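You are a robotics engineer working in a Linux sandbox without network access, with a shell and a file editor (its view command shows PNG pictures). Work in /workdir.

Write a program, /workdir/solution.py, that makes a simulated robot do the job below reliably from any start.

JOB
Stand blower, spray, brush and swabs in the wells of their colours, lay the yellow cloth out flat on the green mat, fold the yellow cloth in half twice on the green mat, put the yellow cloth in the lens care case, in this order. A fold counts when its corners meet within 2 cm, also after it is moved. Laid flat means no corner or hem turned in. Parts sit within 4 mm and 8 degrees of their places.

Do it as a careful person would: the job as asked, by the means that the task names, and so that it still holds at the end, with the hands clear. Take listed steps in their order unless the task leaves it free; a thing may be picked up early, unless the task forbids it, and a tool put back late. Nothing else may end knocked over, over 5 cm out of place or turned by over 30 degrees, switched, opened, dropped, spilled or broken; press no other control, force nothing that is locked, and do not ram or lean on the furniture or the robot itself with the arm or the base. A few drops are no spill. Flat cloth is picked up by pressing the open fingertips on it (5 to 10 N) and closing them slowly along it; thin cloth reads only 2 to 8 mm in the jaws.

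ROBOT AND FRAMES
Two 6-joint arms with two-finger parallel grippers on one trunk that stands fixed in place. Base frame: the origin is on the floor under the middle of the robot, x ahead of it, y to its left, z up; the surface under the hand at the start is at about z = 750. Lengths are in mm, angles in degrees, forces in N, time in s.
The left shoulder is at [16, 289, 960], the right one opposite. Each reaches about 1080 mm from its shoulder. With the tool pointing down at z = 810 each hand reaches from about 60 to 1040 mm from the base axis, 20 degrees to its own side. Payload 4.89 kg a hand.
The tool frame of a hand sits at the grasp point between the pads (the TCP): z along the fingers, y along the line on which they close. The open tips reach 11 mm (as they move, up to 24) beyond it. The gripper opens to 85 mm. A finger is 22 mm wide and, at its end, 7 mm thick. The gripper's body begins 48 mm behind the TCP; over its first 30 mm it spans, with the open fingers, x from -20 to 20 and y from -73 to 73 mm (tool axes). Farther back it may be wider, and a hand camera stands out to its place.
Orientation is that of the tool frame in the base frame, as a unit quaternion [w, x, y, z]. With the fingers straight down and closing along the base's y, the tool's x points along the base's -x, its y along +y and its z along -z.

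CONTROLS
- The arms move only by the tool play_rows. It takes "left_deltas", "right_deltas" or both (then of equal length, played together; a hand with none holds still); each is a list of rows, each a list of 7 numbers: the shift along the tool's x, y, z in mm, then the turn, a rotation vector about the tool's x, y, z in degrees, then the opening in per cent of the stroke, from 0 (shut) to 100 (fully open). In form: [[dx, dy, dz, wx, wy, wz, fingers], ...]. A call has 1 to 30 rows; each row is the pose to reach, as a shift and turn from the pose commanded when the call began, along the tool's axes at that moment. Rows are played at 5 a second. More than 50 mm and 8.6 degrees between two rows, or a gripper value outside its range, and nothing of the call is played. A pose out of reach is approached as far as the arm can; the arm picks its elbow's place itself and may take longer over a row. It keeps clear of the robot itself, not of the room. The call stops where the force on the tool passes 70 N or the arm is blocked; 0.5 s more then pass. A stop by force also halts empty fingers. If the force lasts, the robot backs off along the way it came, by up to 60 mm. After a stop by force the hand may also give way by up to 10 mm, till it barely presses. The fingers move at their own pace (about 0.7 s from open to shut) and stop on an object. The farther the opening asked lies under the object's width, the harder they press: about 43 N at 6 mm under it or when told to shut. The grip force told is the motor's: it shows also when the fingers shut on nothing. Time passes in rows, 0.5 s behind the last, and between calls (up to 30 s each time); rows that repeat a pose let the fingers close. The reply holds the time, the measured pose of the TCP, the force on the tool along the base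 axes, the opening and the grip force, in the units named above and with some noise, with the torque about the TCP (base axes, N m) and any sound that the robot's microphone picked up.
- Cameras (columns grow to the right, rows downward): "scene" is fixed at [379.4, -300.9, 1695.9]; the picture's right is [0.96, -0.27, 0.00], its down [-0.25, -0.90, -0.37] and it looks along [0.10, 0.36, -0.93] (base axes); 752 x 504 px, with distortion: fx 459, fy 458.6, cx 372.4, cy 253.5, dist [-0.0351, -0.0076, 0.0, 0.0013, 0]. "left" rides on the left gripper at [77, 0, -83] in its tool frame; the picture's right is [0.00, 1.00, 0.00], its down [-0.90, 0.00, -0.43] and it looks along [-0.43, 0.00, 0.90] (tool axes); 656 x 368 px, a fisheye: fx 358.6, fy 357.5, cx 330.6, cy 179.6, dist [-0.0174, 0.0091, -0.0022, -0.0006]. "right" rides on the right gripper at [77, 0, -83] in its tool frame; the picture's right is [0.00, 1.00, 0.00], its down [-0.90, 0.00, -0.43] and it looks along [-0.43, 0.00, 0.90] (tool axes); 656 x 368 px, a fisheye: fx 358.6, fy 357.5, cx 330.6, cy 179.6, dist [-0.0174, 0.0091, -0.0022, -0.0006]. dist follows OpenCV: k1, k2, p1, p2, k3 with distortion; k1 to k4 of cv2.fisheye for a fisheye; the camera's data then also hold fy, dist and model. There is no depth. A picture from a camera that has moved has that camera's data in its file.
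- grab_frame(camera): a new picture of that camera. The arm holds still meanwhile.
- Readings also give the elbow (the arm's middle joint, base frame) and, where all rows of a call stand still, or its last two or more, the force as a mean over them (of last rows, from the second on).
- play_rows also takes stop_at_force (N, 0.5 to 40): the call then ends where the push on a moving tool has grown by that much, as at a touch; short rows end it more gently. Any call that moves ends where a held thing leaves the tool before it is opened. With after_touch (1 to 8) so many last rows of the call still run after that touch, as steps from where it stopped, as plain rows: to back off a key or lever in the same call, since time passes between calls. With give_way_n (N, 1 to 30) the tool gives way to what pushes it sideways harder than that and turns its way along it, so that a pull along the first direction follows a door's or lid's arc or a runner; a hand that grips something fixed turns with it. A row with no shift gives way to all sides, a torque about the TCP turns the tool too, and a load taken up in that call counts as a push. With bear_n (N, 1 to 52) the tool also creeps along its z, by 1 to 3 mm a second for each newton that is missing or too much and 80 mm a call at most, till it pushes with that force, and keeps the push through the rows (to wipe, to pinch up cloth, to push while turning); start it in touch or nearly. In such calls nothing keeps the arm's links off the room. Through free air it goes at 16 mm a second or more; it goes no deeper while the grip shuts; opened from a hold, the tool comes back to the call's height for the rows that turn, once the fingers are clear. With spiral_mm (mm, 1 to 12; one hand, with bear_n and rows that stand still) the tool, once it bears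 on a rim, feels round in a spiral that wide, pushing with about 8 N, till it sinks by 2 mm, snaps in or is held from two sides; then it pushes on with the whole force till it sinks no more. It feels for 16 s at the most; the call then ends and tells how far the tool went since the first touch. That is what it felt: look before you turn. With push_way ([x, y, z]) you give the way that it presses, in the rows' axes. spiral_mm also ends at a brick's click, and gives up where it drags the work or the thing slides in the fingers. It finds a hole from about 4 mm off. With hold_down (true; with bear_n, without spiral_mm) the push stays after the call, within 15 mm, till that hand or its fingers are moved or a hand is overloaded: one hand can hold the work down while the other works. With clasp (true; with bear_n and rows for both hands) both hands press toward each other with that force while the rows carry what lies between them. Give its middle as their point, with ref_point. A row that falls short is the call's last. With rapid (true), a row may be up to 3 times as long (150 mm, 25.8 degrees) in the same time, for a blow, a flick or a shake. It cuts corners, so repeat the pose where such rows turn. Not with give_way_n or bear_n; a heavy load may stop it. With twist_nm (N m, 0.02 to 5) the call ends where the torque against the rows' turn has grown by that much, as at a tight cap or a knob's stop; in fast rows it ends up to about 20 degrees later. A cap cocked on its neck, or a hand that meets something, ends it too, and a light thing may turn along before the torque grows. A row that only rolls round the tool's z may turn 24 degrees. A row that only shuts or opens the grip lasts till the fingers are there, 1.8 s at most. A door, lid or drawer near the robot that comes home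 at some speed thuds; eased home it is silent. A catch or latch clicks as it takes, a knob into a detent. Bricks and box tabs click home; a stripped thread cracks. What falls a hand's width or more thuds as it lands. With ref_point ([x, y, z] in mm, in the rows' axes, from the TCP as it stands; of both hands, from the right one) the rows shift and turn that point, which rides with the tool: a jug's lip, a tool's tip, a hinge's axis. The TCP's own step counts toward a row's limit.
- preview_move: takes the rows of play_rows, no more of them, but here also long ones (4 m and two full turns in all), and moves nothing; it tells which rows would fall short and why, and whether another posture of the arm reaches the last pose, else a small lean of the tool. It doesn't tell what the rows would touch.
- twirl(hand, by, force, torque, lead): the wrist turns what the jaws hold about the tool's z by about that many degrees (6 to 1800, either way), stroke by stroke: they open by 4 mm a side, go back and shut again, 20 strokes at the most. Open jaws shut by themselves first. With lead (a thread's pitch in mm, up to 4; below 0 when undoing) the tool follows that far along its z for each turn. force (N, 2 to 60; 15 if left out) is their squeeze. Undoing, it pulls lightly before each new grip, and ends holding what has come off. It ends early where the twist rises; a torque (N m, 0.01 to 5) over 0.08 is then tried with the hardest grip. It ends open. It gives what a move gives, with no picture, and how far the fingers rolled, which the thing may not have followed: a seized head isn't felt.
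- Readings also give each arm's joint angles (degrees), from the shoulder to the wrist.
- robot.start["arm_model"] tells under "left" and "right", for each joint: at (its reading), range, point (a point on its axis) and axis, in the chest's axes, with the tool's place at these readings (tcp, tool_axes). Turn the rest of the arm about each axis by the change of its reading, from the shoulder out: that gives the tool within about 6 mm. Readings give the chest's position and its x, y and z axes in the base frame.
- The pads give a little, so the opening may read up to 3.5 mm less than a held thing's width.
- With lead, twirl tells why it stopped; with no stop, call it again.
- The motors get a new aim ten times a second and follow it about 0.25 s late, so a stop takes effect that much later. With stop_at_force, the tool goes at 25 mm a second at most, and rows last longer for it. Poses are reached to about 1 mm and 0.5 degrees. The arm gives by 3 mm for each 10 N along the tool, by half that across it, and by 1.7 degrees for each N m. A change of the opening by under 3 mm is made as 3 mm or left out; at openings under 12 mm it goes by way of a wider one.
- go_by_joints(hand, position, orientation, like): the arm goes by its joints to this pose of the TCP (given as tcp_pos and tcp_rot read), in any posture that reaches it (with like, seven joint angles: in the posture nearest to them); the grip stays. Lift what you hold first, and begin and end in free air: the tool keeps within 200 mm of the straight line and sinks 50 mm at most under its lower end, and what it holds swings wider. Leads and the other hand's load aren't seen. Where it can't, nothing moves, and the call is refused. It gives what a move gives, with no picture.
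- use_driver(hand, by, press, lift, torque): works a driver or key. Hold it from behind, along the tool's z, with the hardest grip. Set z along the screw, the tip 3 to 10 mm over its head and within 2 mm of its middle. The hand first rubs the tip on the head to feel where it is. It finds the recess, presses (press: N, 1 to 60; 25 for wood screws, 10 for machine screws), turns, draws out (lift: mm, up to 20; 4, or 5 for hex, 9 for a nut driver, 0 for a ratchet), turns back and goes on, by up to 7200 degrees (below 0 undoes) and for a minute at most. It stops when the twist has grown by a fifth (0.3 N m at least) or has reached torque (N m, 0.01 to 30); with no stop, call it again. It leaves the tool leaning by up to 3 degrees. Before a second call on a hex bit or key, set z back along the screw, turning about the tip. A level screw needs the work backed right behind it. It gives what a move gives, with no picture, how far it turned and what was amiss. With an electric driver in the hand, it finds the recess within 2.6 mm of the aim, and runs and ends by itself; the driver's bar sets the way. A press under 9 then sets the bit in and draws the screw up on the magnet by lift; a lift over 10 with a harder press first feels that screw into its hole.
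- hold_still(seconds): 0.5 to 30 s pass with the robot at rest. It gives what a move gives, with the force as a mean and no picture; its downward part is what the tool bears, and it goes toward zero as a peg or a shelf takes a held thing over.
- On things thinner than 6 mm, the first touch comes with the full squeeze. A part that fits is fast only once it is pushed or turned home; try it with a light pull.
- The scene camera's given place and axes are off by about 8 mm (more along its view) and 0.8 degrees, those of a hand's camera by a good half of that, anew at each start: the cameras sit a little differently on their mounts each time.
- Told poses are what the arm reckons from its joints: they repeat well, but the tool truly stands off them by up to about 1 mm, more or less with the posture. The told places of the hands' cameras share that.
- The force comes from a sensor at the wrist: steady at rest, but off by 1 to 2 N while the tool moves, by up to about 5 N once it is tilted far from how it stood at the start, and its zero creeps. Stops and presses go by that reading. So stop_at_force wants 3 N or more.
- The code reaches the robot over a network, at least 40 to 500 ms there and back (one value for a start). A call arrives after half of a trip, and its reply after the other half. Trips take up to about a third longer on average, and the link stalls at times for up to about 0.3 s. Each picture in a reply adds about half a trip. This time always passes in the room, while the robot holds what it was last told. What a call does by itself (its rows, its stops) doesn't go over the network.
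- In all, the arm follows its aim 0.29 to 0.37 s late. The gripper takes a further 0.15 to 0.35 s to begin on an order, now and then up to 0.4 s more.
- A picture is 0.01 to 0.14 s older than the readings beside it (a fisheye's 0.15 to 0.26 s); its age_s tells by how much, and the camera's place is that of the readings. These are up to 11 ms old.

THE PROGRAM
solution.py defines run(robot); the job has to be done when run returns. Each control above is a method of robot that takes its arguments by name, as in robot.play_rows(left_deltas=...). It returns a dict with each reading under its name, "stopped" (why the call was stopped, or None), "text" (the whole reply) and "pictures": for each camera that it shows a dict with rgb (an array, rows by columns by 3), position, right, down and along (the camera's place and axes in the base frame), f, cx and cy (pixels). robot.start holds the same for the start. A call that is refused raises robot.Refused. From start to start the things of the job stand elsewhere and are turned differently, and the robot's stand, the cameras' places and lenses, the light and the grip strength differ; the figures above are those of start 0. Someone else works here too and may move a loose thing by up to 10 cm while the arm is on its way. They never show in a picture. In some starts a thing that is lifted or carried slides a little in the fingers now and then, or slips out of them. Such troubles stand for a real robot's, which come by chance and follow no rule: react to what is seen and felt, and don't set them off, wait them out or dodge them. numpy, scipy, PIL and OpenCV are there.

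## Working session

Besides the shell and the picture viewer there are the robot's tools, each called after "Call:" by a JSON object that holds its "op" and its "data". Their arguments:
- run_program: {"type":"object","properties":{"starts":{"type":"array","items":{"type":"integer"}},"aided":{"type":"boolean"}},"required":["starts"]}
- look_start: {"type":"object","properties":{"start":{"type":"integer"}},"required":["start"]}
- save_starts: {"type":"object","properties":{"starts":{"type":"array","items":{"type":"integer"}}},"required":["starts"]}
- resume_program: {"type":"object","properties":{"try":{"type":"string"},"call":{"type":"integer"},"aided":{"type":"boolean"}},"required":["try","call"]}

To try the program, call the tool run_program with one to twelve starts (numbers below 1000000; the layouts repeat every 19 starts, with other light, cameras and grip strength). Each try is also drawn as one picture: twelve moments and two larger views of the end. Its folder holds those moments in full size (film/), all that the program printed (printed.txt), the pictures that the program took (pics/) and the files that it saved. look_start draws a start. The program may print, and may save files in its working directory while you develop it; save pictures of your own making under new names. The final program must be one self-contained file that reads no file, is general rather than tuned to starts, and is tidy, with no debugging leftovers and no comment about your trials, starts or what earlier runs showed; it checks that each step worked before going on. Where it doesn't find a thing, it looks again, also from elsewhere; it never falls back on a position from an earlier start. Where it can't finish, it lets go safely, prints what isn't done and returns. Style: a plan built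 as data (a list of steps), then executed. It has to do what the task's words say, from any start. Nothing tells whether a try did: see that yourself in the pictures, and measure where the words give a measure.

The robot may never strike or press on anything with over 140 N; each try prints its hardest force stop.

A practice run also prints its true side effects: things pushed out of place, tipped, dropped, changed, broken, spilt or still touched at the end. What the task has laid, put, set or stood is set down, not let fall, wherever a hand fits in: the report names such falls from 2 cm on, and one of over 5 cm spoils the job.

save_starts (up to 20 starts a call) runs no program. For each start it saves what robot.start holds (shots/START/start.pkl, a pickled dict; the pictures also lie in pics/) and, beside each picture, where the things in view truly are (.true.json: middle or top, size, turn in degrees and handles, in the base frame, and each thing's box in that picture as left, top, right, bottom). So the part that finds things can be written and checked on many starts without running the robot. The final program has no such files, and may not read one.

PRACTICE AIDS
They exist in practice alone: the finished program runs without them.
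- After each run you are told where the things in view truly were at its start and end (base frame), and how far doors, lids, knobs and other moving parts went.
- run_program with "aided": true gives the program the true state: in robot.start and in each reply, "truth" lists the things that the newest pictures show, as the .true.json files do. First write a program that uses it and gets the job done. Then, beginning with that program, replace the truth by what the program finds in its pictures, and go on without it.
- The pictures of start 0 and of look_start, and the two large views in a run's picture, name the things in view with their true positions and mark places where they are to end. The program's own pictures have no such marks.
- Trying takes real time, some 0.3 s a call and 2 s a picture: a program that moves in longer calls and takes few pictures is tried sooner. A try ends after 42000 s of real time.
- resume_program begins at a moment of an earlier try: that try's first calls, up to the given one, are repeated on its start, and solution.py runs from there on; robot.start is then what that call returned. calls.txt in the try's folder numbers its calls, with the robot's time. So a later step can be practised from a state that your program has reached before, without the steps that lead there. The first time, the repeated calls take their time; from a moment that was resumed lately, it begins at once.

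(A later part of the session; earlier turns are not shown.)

```bash
cd /workdir; for d in runs/038_start* runs/041_start* runs/042_start* runs/043_start*; do if grep -q "GAPS laid" $d/log.txt; then echo == $d; grep -E "GAPS (fold2|tray|laid)|SCOOP|TRUE (fold2|hang |laid|tray)" $d/log.txt | cut -c1-150 | sed 's/open.*top/top/; s/sides.*//'; fi; done
```

```text
== runs/038_start190
[180 399.9|2364] TRUE fold2 [[475, -22, 758], [498, -17, 753], [465, -18, 756], [459, -19, 758]] top 785.0 
[180 399.9|2364] GAPS fold2 [24, 11, 16, 33, 39, 6] [142.86 125.2 ] 0.92
[197 437.4|2545] SCOOP 3.5 [552.28  42.14 756.57]
[200 441.1|2591] TRUE hang [[512, -12, 875], [526, 1, 878], [522, -5, 860], [510, -6, 861]] top 995.0 
[207 454.9|2749] TRUE laid [[522, 256, 763], [534, 263, 758], [516, 261, 760], [514, 259, 762]] top 789.0 
[207 454.9|2749] GAPS laid [15, 8, 9, 18, 21, 3] [-0.7 -0.2  0.8] 3.5 -0.37 -90
[212 463.7|2820] TRUE tray [[521, 257, 764], [534, 263, 758], [516, 261, 760], [514, 260, 762]] top 778.0 
[212 463.7|2820] GAPS tray [16, 8, 8, 18, 21, 3] [140.25 129.5 ] 0.95
[228 492.7|2964] TRUE tray [[522, 147, 765], [534, 153, 759], [516, 151, 761], [514, 150, 763]] top 779.0 
[228 492.7|2964] GAPS tray [15, 8, 9, 18, 21, 3] [140.71 129.85] 0.95
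== runs/038_start191
[207 503.7|3012] TRUE fold2 [[458, -65, 764], [473, -70, 763], [482, -80, 753], [462, -70, 760]] top 777.0 
[207 503.7|3012] GAPS fold2 [16, 30, 8, 17, 11, 23] [139.7  127.94] 0.93
[224 545.9|3250] SCOOP 2.0 [553.29  -3.23 756.87]
[241 579.3|3479] SCOOP 2.4 [544.07  -5.91 756.77]
[256 611.5|3685] SCOOP 11.6 [532.53  -6.84 756.47]
[273 645.0|3914] SCOOP 3.2 [520.    -8.74 756.37]
[276 649.4|3984] TRUE hang [[467, -58, 871], [471, -62, 884], [498, -72, 886], [482, -64, 866]] top 1003.0 
[283 664.1|4203] TRUE laid [[616, 219, 770], [625, 230, 767], [642, 232, 758], [620, 217, 765]] top 795.0 
[283 664.1|4203] GAPS laid [15, 31, 7, 19, 14, 28] [ 0.  -1.4  0.9] 3.2 68.75 -90
[288 672.2|4277] TRUE tray [[616, 219, 770], [625, 230, 767], [641, 232, 758], [620, 217, 765]] top 785.0 
[288 672.2|4277] GAPS tray [15, 31, 7, 18, 14, 27] [132.81 145.41] 0.91
[304 705.9|4439] TRUE tray [[617, 90, 771], [626, 100, 768], [643, 102, 759], [621, 88, 766]] top 787.0 
[304 705.9|4439] GAPS tray [14, 31, 7, 19, 13, 27] [132.69 145.77] 0.91
== runs/038_start193
[292 614.5|3250] TRUE fold2 [[631, -24, 753], [609, -13, 753], [608, -17, 763], [626, -21, 770]] top 778.0 
[292 614.5|3250] GAPS fold2 [25, 26, 18, 11, 25, 20] [142.72 125.12] 0.93
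[309 649.3|3424] SCOOP 2.3 [706.18  45.89 756.37]
[326 677.0|3615] SCOOP 3.6 [690.67  44.72 756.27]
[329 680.6|3668] TRUE hang [[664, -14, 884], [662, 0, 864], [653, -8, 866], [639, -12, 887]] top 1004.0 
[336 694.4|3868] TRUE laid [[839, 425, 765], [826, 440, 765], [827, 439, 756], [834, 423, 756]] top 794.0 
[336 694.4|3868] GAPS laid [20, 21, 10, 9, 21, 17] [-1.4  2.1  1.3] 4.0 -86.27 90
[343 702.5|3915] TRUE tray [[838, 424, 766], [825, 440, 765], [827, 439, 756], [834, 423, 756]] top 779.0 
[343 702.5|3915] GAPS tray [21, 21, 11, 9, 21, 17] [129.83 145.41] 0.93
[361 734.3|4069] TRUE tray [[884, 338, 767], [871, 354, 766], [873, 353, 756], [879, 337, 756]] top 780.0 
[361 734.3|4069] GAPS tray [21, 22, 12, 10, 21, 17] [130.71 145.93] 0.93
== runs/038_start195
[346 787.7|5168] TRUE fold2 [[557, -12, 758], [558, -7, 757], [565, -12, 753], [561, -12, 769]] top 769.0 
[346 787.7|5168] GAPS fold2 [5, 9, 12, 9, 13, 16] [133.98 125.33] 0.97
[363 826.0|5345] SCOOP 4.0 [648.56  50.91 756.67]
[366 830.0|5418] TRUE hang [[619, -5, 864], [620, -4, 867], [639, -9, 873], [588, -4, 871]] top 990.0 
[373 843.9|5595] TRUE laid [[624, 260, 763], [631, 260, 763], [637, 261, 758], [626, 262, 775]] top 785.0 
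[373 843.9|5595] GAPS laid [7, 14, 12, 8, 13, 20] [-0.8  0.4 -0.3] 4.0 19.39 -90
== runs/038_start196
[213 511.3|2671] TRUE fold2 [[605, -62, 757], [620, -56, 753], [612, -61, 754], [606, -65, 756]] top 774.0 
[213 511.3|2671] GAPS fold2 [17, 8, 3, 9, 17, 7] [129.   130.61] 0.97
[230 553.2|2919] SCOOP 3.9 [695.98  -1.09 756.17]
[233 557.4|2968] TRUE hang [[655, -63, 878], [677, -58, 873], [672, -63, 868], [657, -65, 869]] top 994.0 
[240 571.8|3095] TRUE laid [[800, 230, 762], [796, 238, 757], [795, 230, 759], [798, 228, 761]] top 790.0 
[240 571.8|3095] GAPS laid [10, 6, 3, 8, 11, 4] [-1.1 -0.4 -1.5] 3.5 68.31 -90
[245 579.6|3166] TRUE tray [[800, 230, 763], [796, 238, 757], [795, 230, 759], [798, 228, 761]] top 772.0 
[245 579.6|3166] GAPS tray [11, 6, 3, 8, 11, 4] [134.13 133.86] 0.96
[261 613.0|3306] TRUE tray [[781, 124, 764], [777, 132, 758], [776, 124, 760], [778, 123, 762]] top 772.0 
[261 613.0|3306] GAPS tray [11, 6, 4, 8, 10, 3] [134.61 133.55] 0.96
== runs/038_start199
[249 606.7|3223] TRUE fold2 [[559, -15, 768], [582, -23, 768], [587, -28, 753], [566, -20, 753]] top 780.0 
[249 606.7|3223] GAPS fold2 [24, 34, 17, 17, 22, 22] [143.36 126.62] 0.93
[266 646.1|3422] SCOOP 2.3 [657.46  45.45 756.47]
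[283 679.3|3658] SCOOP 2.6 [644.7   42.91 756.27]
[300 713.9|3943] SCOOP 3.6 [647.23  42.37 756.37]
[303 718.1|4007] TRUE hang [[600, -15, 868], [596, -24, 888], [640, -15, 885], [623, -8, 861]] top 1004.0 
[310 733.5|4225] TRUE laid [[550, 344, 771], [560, 329, 773], [559, 319, 758], [545, 342, 758]] top 796.0 
[310 733.5|4225] GAPS laid [18, 30, 14, 18, 25, 27] [-1.   0.8 -0.5] 3.6 -31.57 -90
[315 743.6|4304] TRUE tray [[550, 344, 771], [560, 329, 773], [560, 319, 758], [545, 342, 758]] top 785.0 
[315 743.6|4304] GAPS tray [18, 30, 14, 18, 25, 27] [148.69 137.54] 0.86
[331 774.1|4433] TRUE tray [[551, 224, 772], [561, 209, 774], [560, 200, 758], [546, 222, 758]] top 785.0 
[331 774.1|4433] GAPS tray [18, 29, 15, 18, 25, 26] [148.93 137.7 ] 0.86
== runs/038_start200
[219 472.8|2827] TRUE fold2 [[558, -61, 760], [573, -60, 755], [564, -59, 755], [556, -59, 759]] top 772.0 
[219 472.8|2827] GAPS fold2 [16, 8, 3, 9, 17, 9] [132.77 126.98] 0.98
[236 508.9|3024] SCOOP 4.5 [649.77   0.92 755.67]
[239 512.6|3074] TRUE hang [[610, -56, 877], [627, -50, 867], [625, -52, 863], [604, -49, 861]] top 994.0 
[246 531.2|3331] TRUE laid [[609, 457, 758], [599, 432, 764], [598, 435, 763], [602, 448, 757]] top 788.0 
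[246 531.2|3331] GAPS laid [28, 25, 11, 3, 18, 15] [-0.3  0.1 -0.4] 3.8 13.06 90
[251 540.7|3397] TRUE tray [[609, 457, 758], [599, 432, 764], [597, 435, 763], [602, 448, 757]] top 776.0 
[251 540.7|3397] GAPS tray [28, 26, 11, 4, 18, 15] [133.62 142.96] 0.92
[255 545.6|3412] TRUE tray [[609, 457, 758], [599, 432, 764], [597, 435, 763], [602, 448, 757]] top 776.0 
[255 545.6|3412] GAPS tray [28, 26, 11, 4, 18, 15] [133.56 143.1 ] 0.92
== runs/038_start201
[254 592.9|3253] TRUE fold2 [[471, -28, 761], [485, -14, 770], [483, -25, 755], [472, -26, 759]] top 772.0 
[254 592.9|3253] GAPS fold2 [22, 14, 3, 19, 21, 12] [135.64 125.52] 0.95
[271 632.8|3460] SCOOP 4.8 [556.37  42.8  756.77]
[274 637.0|3511] TRUE hang [[524, -14, 864], [497, -4, 876], [538, -15, 870], [531, -11, 861]] top 992.0 
[282 659.6|3819] TRUE laid [[551, 326, 758], [550, 343, 757], [545, 337, 762], [545, 329, 758]] top 785.0 
[282 659.6|3819] GAPS laid [17, 13, 7, 9, 15, 9] [-1.  -1.9  2.2] 4.0 62.74 90
[287 672.1|3914] TRUE tray [[551, 326, 758], [550, 343, 757], [546, 335, 762], [545, 329, 758]] top 772.0 
[287 672.1|3914] GAPS tray [17, 11, 7, 10, 15, 7] [133.28 136.56] 0.95
[303 703.4|4054] TRUE tray [[531, 221, 758], [530, 237, 758], [526, 230, 763], [525, 224, 758]] top 773.0 
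[303 703.4|4054] GAPS tray [16, 11, 7, 9, 14, 8] [133.78 136.89] 0.95
== runs/038_start206
[246 531.0|3238] TRUE fold2 [[609, -57, 759], [628, -62, 755], [639, -73, 760], [608, -54, 753]] top 780.0 
[246 531.0|3238] GAPS fold2 [20, 34, 7, 16, 22, 37] [143.65 126.37] 0.92
[263 566.6|3415] SCOOP 2.4 [710.83  -0.77 755.67]
[280 596.2|3609] SCOOP 3.2 [697.45  -3.55 755.47]
[283 599.7|3660] TRUE hang [[659, -48, 853], [662, -48, 874], [675, -64, 870], [679, -43, 849]] top 991.0 
[290 613.8|3854] TRUE laid [[653, 327, 768], [671, 328, 762], [670, 314, 757], [650, 327, 756]] top 787.0 
[290 613.8|3854] GAPS laid [19, 24, 12, 15, 22, 24] [ 0.3  0.4 -0.2] 3.2 4.56 -90
[295 622.0|3912] TRUE tray [[653, 327, 767], [671, 327, 762], [670, 314, 757], [649, 327, 756]] top 785.0 
[295 622.0|3912] GAPS tray [19, 24, 12, 14, 23, 25] [146.94 132.9 ] 0.9
[299 626.9|3924] TRUE tray [[653, 327, 767], [671, 327, 762], [670, 314, 757], [649, 327, 756]] top 785.0 
[299 626.9|3924] GAPS tray [19, 24, 12, 14, 23, 25] [146.82 132.68] 0.9
== runs/041_start172
[184 382.9|2682] TRUE fold2 [[473, -45, 757], [456, -53, 753], [456, -70, 756], [464, -55, 756]] top 775.0 
[184 382.9|2682] GAPS fold2 [19, 30, 13, 17, 9, 17] [135.61 120.99] 0.96
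[201 417.0|2859] SCOOP 1.9 [549.47  -5.28 756.27]
[218 444.2|3033] SCOOP 2.9 [534.77  -8.65 756.47]
[235 472.8|3205] SCOOP 1.9 [538.15  -8.19 756.47]
[252 500.7|3440] SCOOP 3.1 [524.24  -9.9  756.37]
[255 504.3|3493] TRUE hang [[488, -38, 879], [487, -46, 861], [480, -60, 862], [484, -50, 881]] top 1002.0 
[262 516.3|3642] TRUE laid [[615, 244, 766], [615, 227, 760], [629, 223, 760], [627, 239, 764]] top 794.0 
[262 516.3|3642] GAPS laid [18, 26, 13, 15, 17, 17] [-0.3 -0.7 -0.4] 3.1 68.86 -90
[269 524.3|3688] TRUE tray [[615, 243, 766], [615, 227, 760], [630, 223, 761], [629, 240, 762]] top 781.0 
[269 524.3|3688] GAPS tray [17, 25, 15, 16, 19, 17] [129.78 141.26] 0.94
== runs/041_start181
[164 346.8|2419] TRUE fold2 [[566, -64, 753], [556, -57, 753], [553, -69, 758], [558, -64, 759]] top 770.0 
[164 346.8|2419] GAPS fold2 [12, 15, 10, 13, 9, 7] [133.   129.98] 0.96
[181 382.3|2601] SCOOP 3.6 [649.64  -5.01 756.67]
[184 386.0|2645] TRUE hang [[629, -65, 873], [630, -50, 862], [621, -58, 862], [620, -54, 869]] top 992.0 
[191 400.0|2773] TRUE laid [[632, 322, 756], [620, 329, 756], [621, 320, 762], [621, 326, 763]] top 785.0 
[191 400.0|2773] GAPS laid [14, 13, 14, 11, 8, 6] [-0.1  0.1  0.1] 3.6 13.04 -90
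[196 407.8|2825] TRUE tray [[632, 322, 756], [620, 329, 756], [621, 320, 762], [622, 326, 763]] top 773.0 
[196 407.8|2825] GAPS tray [14, 13, 13, 11, 8, 6] [134.84 129.9 ] 0.98
== runs/042_start213
[188 436.0|3763] TRUE fold2 [[404, 34, 756], [423, 34, 758], [430, 37, 753], [414, 39, 753]] top 774.0 
[188 436.0|3763] GAPS fold2 [19, 26, 12, 9, 11, 16] [144.63 124.65] 0.94
[200 461.3|3921] SCOOP 2.1 [505.38  98.8  755.57]
[225 502.4|4326] SCOOP 3.6 [463.91  97.02 757.07]
[228 506.2|4386] TRUE hang [[421, 44, 865], [417, 50, 884], [432, 41, 886], [428, 46, 867]] top 1004.0 
[235 519.8|4590] TRUE laid [[616, 371, 763], [614, 387, 761], [618, 392, 756], [611, 372, 756]] top 794.0 
[235 519.8|4590] GAPS laid [16, 22, 9, 8, 16, 21] [ 0.2 -1.3  0.1] 3.6 92.51 -90
[242 528.9|4671] TRUE tray [[616, 371, 763], [614, 387, 761], [618, 392, 756], [611, 372, 756]] top 777.0 
[242 528.9|4671] GAPS tray [16, 22, 9, 8, 16, 21] [127.42 146.77] 0.92
[248 540.2|4720] TRUE tray [[616, 371, 763], [614, 387, 761], [618, 392, 756], [611, 372, 756]] top 777.0 
[248 540.2|4720] GAPS tray [16, 22, 9, 8, 16, 21] [127.37 146.86] 0.92
== runs/042_start214
[210 535.1|3887] TRUE fold2 [[566, -2, 753], [559, -3, 755], [556, -15, 760], [578, -17, 758]] top 772.0 
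[210 535.1|3887] GAPS fold2 [7, 18, 20, 13, 24, 22] [136.75 134.92] 0.92
[222 565.1|4092] SCOOP 1.9 [657.19  51.97 756.97]
[247 612.5|4514] SCOOP 3.1 [630.45  52.42 756.77]
[250 616.9|4574] TRUE hang [[600, -4, 882], [595, 3, 864], [583, -5, 864], [586, -4, 884]] top 1005.0 
[257 632.6|4829] TRUE laid [[639, 269, 758], [620, 269, 758], [620, 262, 762], [640, 266, 763]] top 797.0 
[257 632.6|4829] GAPS laid [19, 21, 6, 8, 21, 20] [0.1 0.4 0.6] 3.1 18.53 -90
[262 641.8|4918] TRUE tray [[639, 269, 758], [620, 269, 758], [620, 262, 762], [640, 266, 763]] top 780.0 
[262 641.8|4918] GAPS tray [19, 21, 6, 8, 21, 20] [145.39 129.31] 0.95
[278 672.3|5050] TRUE tray [[640, 219, 758], [621, 218, 758], [622, 212, 763], [641, 215, 764]] top 780.0 
[278 672.3|5050] GAPS tray [19, 20, 7, 8, 21, 19] [145.96 129.67] 0.95
== runs/042_start223
[217 523.4|4172] TRUE fold2 [[433, -75, 753], [415, -64, 753], [411, -72, 757], [426, -73, 761]] top 779.0 
[217 523.4|4172] GAPS fold2 [21, 23, 11, 10, 16, 16] [139.61 125.76] 0.95
[229 547.0|4348] SCOOP 2.3 [509.59  -5.36 756.27]
[253 582.9|4671] SCOOP 1.6 [498.56  -6.19 755.97]
[278 619.8|4988] SCOOP 0.5 [496.75  -8.04 756.17]
[289 631.3|5122] TRUE hang [[450, -64, 887], [448, -39, 860], [436, -52, 863], [431, -37, 854]] top 1008.0 
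[296 643.8|5292] TRUE laid [[638, 241, 757], [602, 234, 757], [611, 230, 759], [594, 231, 763]] top 801.0 
[296 643.8|5292] GAPS laid [37, 29, 46, 10, 10, 17] [-0.2 -1.8  0.9] 3.9 50.42 -90
== runs/042_start224
[209 486.1|3987] TRUE fold2 [[433, -77, 753], [425, -75, 753], [413, -68, 754], [421, -68, 758]] top 771.0 
[209 486.1|3987] GAPS fold2 [8, 22, 16, 14, 9, 9] [132.05 131.49] 0.95
[221 511.9|4187] SCOOP 4.3 [504.3   -3.39 755.97]
[224 516.0|4232] TRUE hang [[482, -67, 872], [480, -56, 864], [478, -55, 864], [471, -55, 868]] top 992.0 
[231 534.3|4434] TRUE laid [[500, 245, 756], [493, 243, 758], [488, 246, 761], [487, 249, 763]] top 784.0 
[231 534.3|4434] GAPS laid [8, 13, 15, 7, 10, 4] [-1.1  0.6  0.6] 4.3 20.08 -90
[236 542.6|4499] TRUE tray [[500, 245, 756], [493, 243, 758], [488, 246, 761], [487, 249, 763]] top 771.0 
[236 542.6|4499] GAPS tray [8, 13, 15, 7, 10, 4] [131.65 128.99] 0.98
[240 548.7|4518] TRUE tray [[500, 245, 756], [493, 243, 758], [488, 246, 761], [487, 249, 763]] top 771.0 
[240 548.7|4518] GAPS tray [8, 13, 15, 7, 10, 4] [131.45 128.77] 0.99
== runs/043_start175
[111 273.6|2532] TRUE fold2 [[408, 36, 761], [409, 39, 762], [418, 37, 753], [404, 40, 753]] top 772.0 
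[111 273.6|2532] GAPS fold2 [3, 13, 10, 13, 10, 14] [133.4 126.6] 0.96
[124 299.3|2698] SCOOP 3.6 3.6 [482.8   95.31 754.66] {'depth': 45, 'rock': 0, 'again': False}
[127 303.4|2747] TRUE hang [[414, 45, 886], [418, 44, 901], [444, 39, 883], [435, 38, 879]] top 1008.0 
[134 317.8|2916] TRUE laid [[614, 387, 769], [616, 400, 765], [622, 393, 756], [621, 386, 758]] top 801.0 
[134 317.8|2916] GAPS laid [14, 16, 13, 13, 16, 7] [ 0.2 -0.2  0.1] 3.6 92.73 -90
[141 327.7|2975] TRUE tray [[615, 387, 768], [617, 401, 765], [622, 393, 756], [621, 386, 758]] top 781.0 
[141 327.7|2975] GAPS tray [14, 15, 12, 13, 17, 7] [126.79 135.  ] 0.95
== runs/043_start179
[122 303.1|2644] TRUE fold2 [[409, -15, 757], [417, -8, 753], [406, -17, 753], [407, -15, 755]] top 772.0 
[122 303.1|2644] GAPS fold2 [11, 5, 3, 14, 12, 3] [132.2  126.98] 0.96
[135 329.6|2774] SCOOP 4.5 3.5 [488.22  43.49 754.85] {'depth': 38, 'rock': 0, 'again': False}
[138 334.0|2827] TRUE hang [[428, -33, 926], [453, -7, 877], [456, -15, 869], [439, -16, 872]] top 998.0 
[145 349.8|3004] TRUE laid [[648, 387, 756], [626, 339, 756], [637, 333, 756], [637, 334, 758]] top 800.0 
[145 349.8|3004] GAPS laid [53, 55, 54, 13, 12, 2] [-0.4  0.1  0.3] 3.5 97.87 -90
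[152 361.4|3083] TRUE tray [[649, 386, 756], [626, 339, 756], [637, 333, 756], [637, 334, 758]] top 791.0 
[152 361.4|3083] GAPS tray [52, 54, 53, 13, 12, 2] [141.06 134.35] 0.88
== runs/043_start181
[135 305.1|2702] TRUE fold2 [[556, -63, 762], [565, -61, 753], [559, -59, 753], [556, -64, 753]] top 770.0 
[135 305.1|2702] GAPS fold2 [13, 10, 9, 6, 9, 6] [132.99 129.93] 0.96
[148 328.4|2812] SCOOP 4.3 2.9 [639.65  -3.12 755.35] {'depth': 38, 'rock': 0, 'again': False}
[166 356.8|2980] SCOOP 4.7 2.9 [632.18  -2.72 755.23] {'depth': 29, 'rock': 0, 'again': False}
[187 388.4|3196] SCOOP 3.2 3.2 [627.25  -3.39 755.29] {'depth': 27, 'rock': 25, 'again': False}
[190 392.1|3248] TRUE hang [[583, -64, 893], [587, -56, 868], [585, -58, 866], [582, -53, 868]] top 995.0 
[197 405.7|3433] TRUE laid [[652, 318, 756], [625, 328, 758], [628, 323, 759], [625, 327, 759]] top 789.0 
[197 405.7|3433] GAPS laid [29, 25, 29, 6, 1, 5] [-0.1  0.1  0.2] 3.2 13.1 -90
[202 413.5|3490] TRUE tray [[651, 319, 756], [625, 328, 758], [628, 323, 759], [625, 327, 759]] top 779.0 
[202 413.5|3490] GAPS tray [28, 24, 27, 6, 1, 5] [134.6  136.48] 0.95
== runs/043_start200
[122 276.7|2652] TRUE fold2 [[553, -64, 762], [558, -58, 762], [568, -59, 753], [556, -59, 753]] top 775.0 
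[122 276.7|2652] GAPS fold2 [8, 18, 11, 13, 9, 12] [134.   131.99] 0.94
[135 298.4|2761] SCOOP 5.6 2.8 [641.16  -2.48 754.45] {'depth': 38, 'rock': 0, 'again': True}
[156 329.2|2963] SCOOP 5.9 3.1 [638.62  -4.11 754.09] {'depth': 27, 'rock': 25, 'again': True}
[174 356.8|3139] SCOOP 9.4 3.5 [632.86  -2.39 754.63] {'depth': 29, 'rock': 0, 'again': False}
[177 360.4|3189] TRUE hang [[553, -48, 872], [560, -61, 905], [578, -52, 876], [572, -54, 870]] top 1006.0 
[184 373.8|3414] TRUE laid [[624, 327, 772], [651, 327, 761], [637, 328, 757], [625, 326, 756]] top 800.0 
[184 373.8|3414] GAPS laid [29, 20, 16, 15, 26, 12] [-0.1  0.1 -0.6] 3.5 13.08 -90
[189 382.5|3483] TRUE tray [[624, 327, 773], [650, 328, 763], [637, 328, 757], [625, 326, 756]] top 777.0 
[189 382.5|3483] GAPS tray [28, 21, 17, 14, 26, 12] [141.29 129.94] 0.94
== runs/043_start202
[126 333.3|2827] TRUE fold2 [[456, 36, 763], [461, 44, 753], [460, 37, 754], [453, 32, 758]] top 768.0 
[126 333.3|2827] GAPS fold2 [14, 10, 7, 7, 15, 9] [132.43 130.27] 0.97
[139 362.1|2966] SCOOP 9.1 3.9 [545.65  97.14 755.63] {'depth': 29, 'rock': 0, 'again': True}
[157 397.7|3213] SCOOP 3.6 3.6 [549.94  96.62 755.47] {'depth': 22, 'rock': 0, 'again': True}
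[175 432.8|3485] SCOOP 9.9 8.8 [531.19  96.7  755.35] {'depth': 38, 'rock': 0, 'again': False}
[178 437.4|3533] TRUE hang [[470, 41, 902], [483, 58, 869], [521, 165, 796], [445, 154, 805]] top 1000.0 
[185 455.6|3724] TRUE laid [[576, 342, 759], [561, 357, 764], [492, 434, 758], [463, 381, 761]] top 802.0 
[185 455.6|3724] GAPS laid [22, 125, 120, 104, 101, 60] [-0.8 -0.2  0.5] 2.9 29.14 -90
[192 468.6|3810] TRUE tray [[577, 341, 760], [560, 357, 764], [492, 433, 758], [465, 382, 759]] top 804.0 
[192 468.6|3810] GAPS tray [24, 125, 119, 102, 98, 58] [210.4  115.18] 0.71
```

```bash
cd /workdir/dev; sed -n '/^def fold_seen/,/^def check_packed/p' src_043pre/50_cloth.py; echo ------; sed -n '/^def fold_seen/,/^def check_packed/p' src_041/50_cloth.py; echo -----; sed -n '/^def fold_seen/,/^def check_packed/p' src_038/50_cloth.py
```

```text
def fold_seen(view, near, outward):
    """The middle of the packet's thick fold, from a view along it."""
    plan = Plan(view, near, 50, MAT_Z + 9)
    offsets = plan.xy[yellow_patch(plan)] - near
    aside = cross(outward, offsets)
    return near + outward * np.median([(offsets[np.abs(aside - t) < 1] @ outward).max(initial=-20) for t in range(-14, 15, 4)])


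def grip_deeper(rig, hand, low, outward):
    """Draws a fold that is held by its outer layer up into a ridge, and takes it again lower down."""
    rig.go(hand, low._replace(pos=low.pos + UP * V['regrip'][0]), step=6, hold=1); spy(rig, hand)
    gap = V['regrip'][1]
    wide = low._replace(pos=low.pos + at(outward * (gap / 2 - 7), 0), gap=gap)
    rig.go(hand, wide._replace(pos=wide.pos + UP * V['regrip'][0]), hold=2)
    rig.go(hand, wide._replace(pos=wide.pos + UP * 2), step=8, hold=1); spy(rig, hand)
    rig.go(hand, low._replace(pos=low.pos - at(outward * 7, 0)), hold=1, bear_n=4)
    rig.go(hand, rig.changed(hand, 12), hold=2)
    note('REGRIP', rig.width(hand)); spy(rig, hand); ct('regripped')


def scoop(rig, hand, pin, outward):
    """Takes a fold with all its layers: one finger pins the cloth inside it, the other rolls it up and gets under it."""
    def rocked(gap, rock):
        pose = Pose(np.zeros(3), heading(outward) - 90, gap, outward * rock)
        return with_tips_at(pose, pin + at(outward * unit(rock)[0], unit(rock)[1]) * (max(gap, 3) / 2 + 7))

    first = rocked(32.0, -8)
    rig.go(hand, backed(first, 25), backed(first, 5), step=20, hold=1)
    rig.go(hand, rig.aim[hand], hold=5, bear_n=6)
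    pin = pin + UP * (rig.aim[hand].pos[2] - first.pos[2])
    for stage in ([(26, -9), (20, -10), (20, -10)], [(20, 5), (17, 20), (14, 35)], [(11.9, 33), (11.9, 0)], [(0, 0)]):
        rig.go(hand, *[rocked(*station) for station in stage], hold=1, bear_n=6)
    low = rig.aim[hand]
    with contextlib.suppress(Slipped):
        rig.go(hand, rig.changed(hand, 12, pos=low.pos - at(outward * 5, 0)), hold=2)
        note('SCOOP', rig.width(hand), pin); spy(rig, hand); ct('scooped')
        if 0.3 < rig.width(hand) <= TWO_LAYERS:
            grip_deeper(rig, hand, low._replace(pos=low.pos - at(outward * 16, 0)), outward)
    return rig.width(hand) > TWO_LAYERS and rig.pinches(hand)


def pack(bench):
    """Takes the packet by the middle of its last fold and trails it into the tray."""
    rig, hand = bench.rig, 'left'
    bench.park(other(hand))
    locate_case(bench, hand)
    tray_way(bench)
    for inside in (29, 31, 27, 33):
        packet = bench.cloth
        if not is_packet(packet):
            raise Spoiled
        bench.park(other(hand))
        outward = unit(packet.angle)
        edge = edge_along(packet, packet.middle, outward)
        if view := still_there(bench, {hand: Pose(at(edge + unit(packet.angle + 90) * 25, CLEAR_Z), packet.angle - 90, 32.0)}):
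            note('CREASE', edge, fold_seen(view, edge, outward))
            if scoop(rig, hand, at(fold_seen(view, edge, outward) - outward * inside, MAT_Z + 7), outward):
                break
            release(rig, [hand], 30, height=6)
        see_cloth(bench, packet.middle)
    else:
        raise Spoiled
    begin, bench.busy = rig.aim[hand]._replace(lean=(0.0, 0.0)), hand
    rig.go(hand, *[standing(begin, begin.pos[:2] - outward * back, MAT_Z + rise) for back, rise in ((5, 35), (30, 90), (45, 225))],
           step=20, hold=1)
    spy(rig, hand); note('GAPS hang', gaps(ct('hang')), rig.width(hand))
    for looks in (True, False):
        way, roll = tray_way(bench)
        path = tray_path(bench, way, roll)
        rig.go(hand, path[0], step=25, hold=2)
        if looks:
            bench.case = find_case([rig.view(hand), rig.view('scene')], bench.case.middle, 130) or bench.case
    rig.go(hand, path[1], step=20, hold=1)
    rig.go(hand, *path[2:], step=12, hold=1); spy(rig, hand); note('GAPS laid', gaps(ct('laid')), rig.force(hand), rig.width(hand), way, roll)
    bench.busy = None
    release(rig, [hand], 16, CASE_FLOOR_Z, 8)
    bench.own_corners = [on_case(bench.case, TRAY_MIDDLE) + turned([-CLOTH_SIDE / 4, np.sign(roll) * CLOTH_SIDE / 4], way)]
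    check_packed(bench)


def check_packed(bench):
------
def fold_seen(view, near, outward):
    """The middle of the packet's thick fold, from a view along it."""
    plan = Plan(view, near, 50, MAT_Z + 9)
    offsets = plan.xy[yellow_patch(plan)] - near
    aside = cross(outward, offsets)
    return near + outward * np.median([(offsets[np.abs(aside - t) < 1] @ outward).max(initial=-20) for t in range(-14, 15, 4)])


def scoop(rig, hand, pin, outward):
    """Takes a fold with all its layers: one finger pins the cloth inside it, the other rolls it up and gets under it."""
    def rocked(gap, rock):
        pose = Pose(np.zeros(3), heading(outward) - 90, gap, outward * rock)
        return with_tips_at(pose, pin + at(outward * unit(rock)[0], unit(rock)[1]) * (max(gap, 3) / 2 + 7))

    first = rocked(32.0, -8)
    rig.go(hand, backed(first, 25), backed(first, 5), step=20, hold=1)
    rig.go(hand, rig.aim[hand], hold=5, bear_n=6)
    pin = pin + UP * (rig.aim[hand].pos[2] - first.pos[2])
    with contextlib.suppress(Slipped):
        for stage in ([(26, -9), (20, -10), (20, -10)], [(20, 5), (17, 20), (14, 35)], [(11.9, 33), (11.9, 0)], [(0, 0)]):
            rig.go(hand, *[rocked(*station) for station in stage], hold=1, bear_n=6)
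        rig.go(hand, rig.changed(hand, 12), hold=2)
    note('SCOOP', rig.width(hand), pin); spy(rig, hand); ct('scooped')
    return rig.aim[hand].gap < 7 and rig.width(hand) > TWO_LAYERS


def pack(bench):
    """Takes the packet by the middle of its last fold and trails it into the tray."""
    rig, hand = bench.rig, 'left'
    bench.park(other(hand))
    locate_case(bench, hand)
    tray_way(bench)
    for inside in (29, 31, 27, 33):
        packet = bench.cloth
        if not is_packet(packet):
            raise Spoiled
        bench.park(other(hand))
        outward = unit(packet.angle)
        edge = edge_along(packet, packet.middle, outward)
        if view := still_there(bench, {hand: Pose(at(edge + unit(packet.angle + 90) * 25, CLEAR_Z), packet.angle - 90, 32.0)}):
            note('CREASE', edge, fold_seen(view, edge, outward))
            if scoop(rig, hand, at(fold_seen(view, edge, outward) - outward * inside, MAT_Z + 7), outward):
                break
            release(rig, [hand], 30, height=6)
        see_cloth(bench, packet.middle)
    else:
        raise Spoiled
    begin, bench.busy = rig.aim[hand]._replace(lean=(0.0, 0.0)), hand
    rig.go(hand, *[standing(begin, begin.pos[:2] - outward * back, MAT_Z + rise) for back, rise in ((5, 35), (30, 90), (45, 225))],
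           step=20, hold=1)
    spy(rig, hand); note('GAPS hang', gaps(ct('hang')), rig.width(hand))
    for looks in (True, False):
        way, roll = tray_way(bench)
        path = tray_path(bench, way, roll)
        rig.go(hand, path[0], step=25, hold=2)
        if looks:
            bench.case = find_case([rig.view(hand), rig.view('scene')], bench.case.middle, 130) or bench.case
    rig.go(hand, path[1], step=20, hold=1)
    rig.go(hand, *path[2:], step=12, hold=1); spy(rig, hand); note('GAPS laid', gaps(ct('laid')), rig.force(hand), rig.width(hand), way, roll)
    bench.busy = None
    release(rig, [hand], 16, CASE_FLOOR_Z, 8)
    bench.own_corners = [on_case(bench.case, TRAY_MIDDLE) + turned([-CLOTH_SIDE / 4, np.sign(roll) * CLOTH_SIDE / 4], way)]
    check_packed(bench)


def check_packed(bench):
-----
def fold_seen(view, near, outward):
    """The middle of the packet's thick fold, from a view along it."""
    plan = Plan(view, near, 50, MAT_Z + 9)
    offsets = plan.xy[yellow_patch(plan)] - near
    aside = cross(outward, offsets)
    return near + outward * np.median([(offsets[np.abs(aside - t) < 1] @ outward).max(initial=-20) for t in range(-14, 15, 4)])


def scoop(rig, hand, pin, outward):
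    """Takes a fold with all its layers: one finger pins the cloth inside it, the other rolls it up and gets under it."""
    def rocked(gap, rock):
        pose = Pose(np.zeros(3), heading(outward) - 90, gap, outward * rock)
        return with_tips_at(pose, pin + at(outward * unit(rock)[0], unit(rock)[1]) * (max(gap, 3) / 2 + 7))

    first = rocked(32.0, -8)
    rig.go(hand, backed(first, 25), backed(first, 5), step=20, hold=1)
    rig.go(hand, rig.aim[hand], hold=5, bear_n=6)
    pin = pin + UP * (rig.aim[hand].pos[2] - first.pos[2])
    with contextlib.suppress(Slipped):
        for stage in ([(26, -9), (20, -10), (20, -10)], [(20, 5), (17, 20), (14, 35)], [(11.9, 33), (11.9, 0)], [(0, 0)]):
            rig.go(hand, *[rocked(*station) for station in stage], hold=1, bear_n=6)
        rig.go(hand, rig.changed(hand, 12), hold=2)
    note('SCOOP', rig.width(hand), pin); spy(rig, hand); ct('scooped')
    return rig.aim[hand].gap < 7 and rig.width(hand) > TWO_LAYERS


def pack(bench):
    """Takes the packet by the middle of its last fold and trails it into the tray."""
    rig, hand = bench.rig, 'left'
    bench.park(other(hand))
    locate_case(bench, hand)
    tray_way(bench)
    for inside in (29, 31, 27, 33):
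        packet = bench.cloth
        if not is_packet(packet):
            raise Spoiled
        bench.park(other(hand))
        outward = unit(packet.angle)
        edge = edge_along(packet, packet.middle, outward)
        if view := still_there(bench, {hand: Pose(at(edge + unit(packet.angle + 90) * 25, CLEAR_Z), packet.angle - 90, 32.0)}):
            note('CREASE', edge, fold_seen(view, edge, outward))
            if scoop(rig, hand, at(fold_seen(view, edge, outward) - outward * inside, MAT_Z + 7), outward):
                break
            release(rig, [hand], 30, height=6)
        see_cloth(bench, packet.middle)
    else:
        raise Spoiled
    begin, bench.busy = rig.aim[hand]._replace(lean=(0.0, 0.0)), hand
    rig.go(hand, *[standing(begin, begin.pos[:2] - outward * back, MAT_Z + rise) for back, rise in ((5, 35), (30, 90), (45, 225))],
           step=20, hold=1)
    spy(rig, hand); note('GAPS hang', gaps(ct('hang')), rig.width(hand))
    for looks in (True, False):
        way, roll = tray_way(bench)
        path = tray_path(bench, way, roll)
        rig.go(hand, path[0], step=25, hold=2)
        if looks:
            bench.case = find_case([rig.view(hand), rig.view('scene')], bench.case.middle, 130) or bench.case
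    rig.go(hand, path[1], step=20, hold=1)
    rig.go(hand, *path[2:], step=12, hold=1); spy(rig, hand); note('GAPS laid', gaps(ct('laid')), rig.force(hand), rig.width(hand), way, roll)
    bench.busy = None
    release(rig, [hand], 16, CASE_FLOOR_Z, 8)
    bench.own_corners = [on_case(bench.case, TRAY_MIDDLE) + turned([-CLOTH_SIDE / 4, np.sign(roll) * CLOTH_SIDE / 4], way)]
    check_packed(bench)


def check_packed(bench):
```

```bash
cd /workdir; cat dev/e29.py; sed -n '/^def is_flat/,/^$/p' dev/src/20_vision.py; sed -n '/^Cloth/,$p' dev/src/20_vision.py
```

```text
def lenient(f):
    def g(b):
        try: f(b)
        except Exception as e:
            note('TROUBLE', e, traceback.format_exc()[-500:]); print('trouble', e)
            if f is lay_flat and not is_flat(see_cloth(b, b.cloth.middle), 14): raise
            if f is not lay_flat: clear_hands(b)
    return g
class Late(BaseException): pass
_play = Rig.play
def _timed(s, rows, options):
    if time.time() - T0 > 5300: raise Late
    return _play(s, rows, options)
Rig.play = _timed
def run(robot):
    global FLAT_ROUNDS, ITEM_TRIES
    first = (4, 5.5, 7)[START % 3]
    b = Bench(Spy(robot)); V.update(tol2=35, flip=3, peer=False, fold2=((15, first), (15, first - 2.5), (17, 5), (14, 1)), regrip=((18, 16.), (22, 26.))[START % 2])
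    note('V', V); FLAT_ROUNDS = 10; ITEM_TRIES = 5
    plan = [s._replace(action=lenient(s.action)) if 1 <= k <= 7 else s for k, s in enumerate(PLAN)]
    try: print(len(execute(b, plan)), 'left'); b.park(*HANDS)
    except Late: note('LATE'); print('late')
    except BaseException: note(traceback.format_exc()); print('exception')
def is_flat(cloth, allowance):
    """Four square corners, a full side apart, round the full area: no corner or hem is turned in."""
    tips = np.array([c.tip for c in cloth.corners if abs(c.angle - 90) < 13 + 1.5 * allowance]).reshape(-1, 2)
    return (len(tips) == 4 and np.abs(norm(tips - np.roll(tips, 1, axis=0)) - CLOTH_SIDE).max() < 7 + allowance
            and cloth.area > CLOTH_SIDE * (CLOTH_SIDE - 4 - 0.7 * allowance))
Cloth = namedtuple('Cloth', 'outline corners area middle size angle')


def cross(a, b):
    return a[..., 0] * b[..., 1] - a[..., 1] * b[..., 0]


def area_of(outline):
    return cross(outline, np.roll(outline, -1, axis=0)).sum() / 2


def line_through(points):
    """A point and the direction of the best line through points."""
    middle = points.mean(axis=0)
    way = np.linalg.svd(points - middle, full_matrices=False)[2][0]
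    return middle, way * np.sign(way @ (points[-1] - points[0]))


def meeting(a, b):
    return a[0] + a[1] * cross(b[0] - a[0], b[1]) / cross(a[1], b[1])


def yellow_patch(plan):
    yellow = ndimage.binary_opening(is_colour(cv2.GaussianBlur(plan.rgb, (0, 0), 0.8), 'yellow'), np.ones((3, 3)))
    return ndimage.binary_fill_holes(largest_patch(yellow & plan.seen))


def outline_of(plan, patch):
    contours, _ = cv2.findContours(patch.astype(np.uint8), cv2.RETR_EXTERNAL, cv2.CHAIN_APPROX_NONE)
    points = ndimage.gaussian_filter1d(plan.place(contours[0][:, 0]), 1.5, axis=0, mode='wrap')
    points = points if area_of(points) > 0 else points[::-1]
    points = np.vstack([points, points[:1]])
    along = np.concatenate([[0], np.cumsum(norm(np.diff(points, axis=0)))])
    return np.column_stack([np.interp(np.arange(0, along[-1], SPACING), along, c) for c in points.T])


def corners_of(outline, rises):
    """The pointed places of an outline."""
    before, after = outline - np.roll(outline, 9, axis=0), np.roll(outline, -9, axis=0) - outline
    turns = np.degrees(np.arctan2(cross(before, after), (before * after).sum(axis=1)))
    rises = ndimage.uniform_filter1d(rises, 31, mode='wrap')
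    corners = []
    for index in np.flatnonzero((turns > 35) & (turns == ndimage.maximum_filter1d(turns, 15, mode='wrap'))):
        one, two = (line_through(outline.take(index + way * np.arange(2, 17), axis=0, mode='wrap')) for way in (1, -1))
        angle = wrap(heading(two[1]) - heading(one[1]), 180)
        if 20 < angle < 150:
            tip = meeting(one, two)
            tip = tip if norm(tip - outline[index]) < 5 else outline[index]
            corners.append(Corner(tip, heading(one[1]) + angle / 2, angle, rises[index], index))
    return corners


def find_cloth(views, near, level=MAT_Z, whole=True, half=300):
    """The cloth as far as the views agree on it; with `whole`, None unless each shows all of it."""
    plans = [Plan(view, near, half, level + 2) for view in views]
    patches = [yellow_patch(plan) for plan in plans]
    if whole and any((patch & ~ndimage.binary_erosion(plan.seen, iterations=3)).any() for plan, patch in zip(plans, patches)):
        return None
    common = largest_patch(np.all(patches, axis=0))
    if common.sum() < 3000:
        return None
    outline = outline_of(plans[0], common)
    rises = plans[0].read(ndimage.distance_transform_edt(np.any(patches, axis=0)), outline) - 1
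    middle, size, angle = cv2.minAreaRect(outline.astype(np.float32))
    size = size[::-1] if abs(wrap(angle, 0, 180)) > 45 else size
    return Cloth(outline, corners_of(outline, rises), common.sum(), np.array(middle), np.array(size), wrap(angle, 0, 90))


def corner_near(cloth, xy, within):
    corners = [c for c in (cloth.corners if cloth else []) if norm(c.tip - xy) < within]
    return min(corners, key=lambda c: norm(c.tip - xy), default=None)


def is_flat(cloth, allowance):
    """Four square corners, a full side apart, round the full area: no corner or hem is turned in."""
    tips = np.array([c.tip for c in cloth.corners if abs(c.angle - 90) < 13 + 1.5 * allowance]).reshape(-1, 2)
    return (len(tips) == 4 and np.abs(norm(tips - np.roll(tips, 1, axis=0)) - CLOTH_SIDE).max() < 7 + allowance
            and cloth.area > CLOTH_SIDE * (CLOTH_SIDE - 4 - 0.7 * allowance))
```

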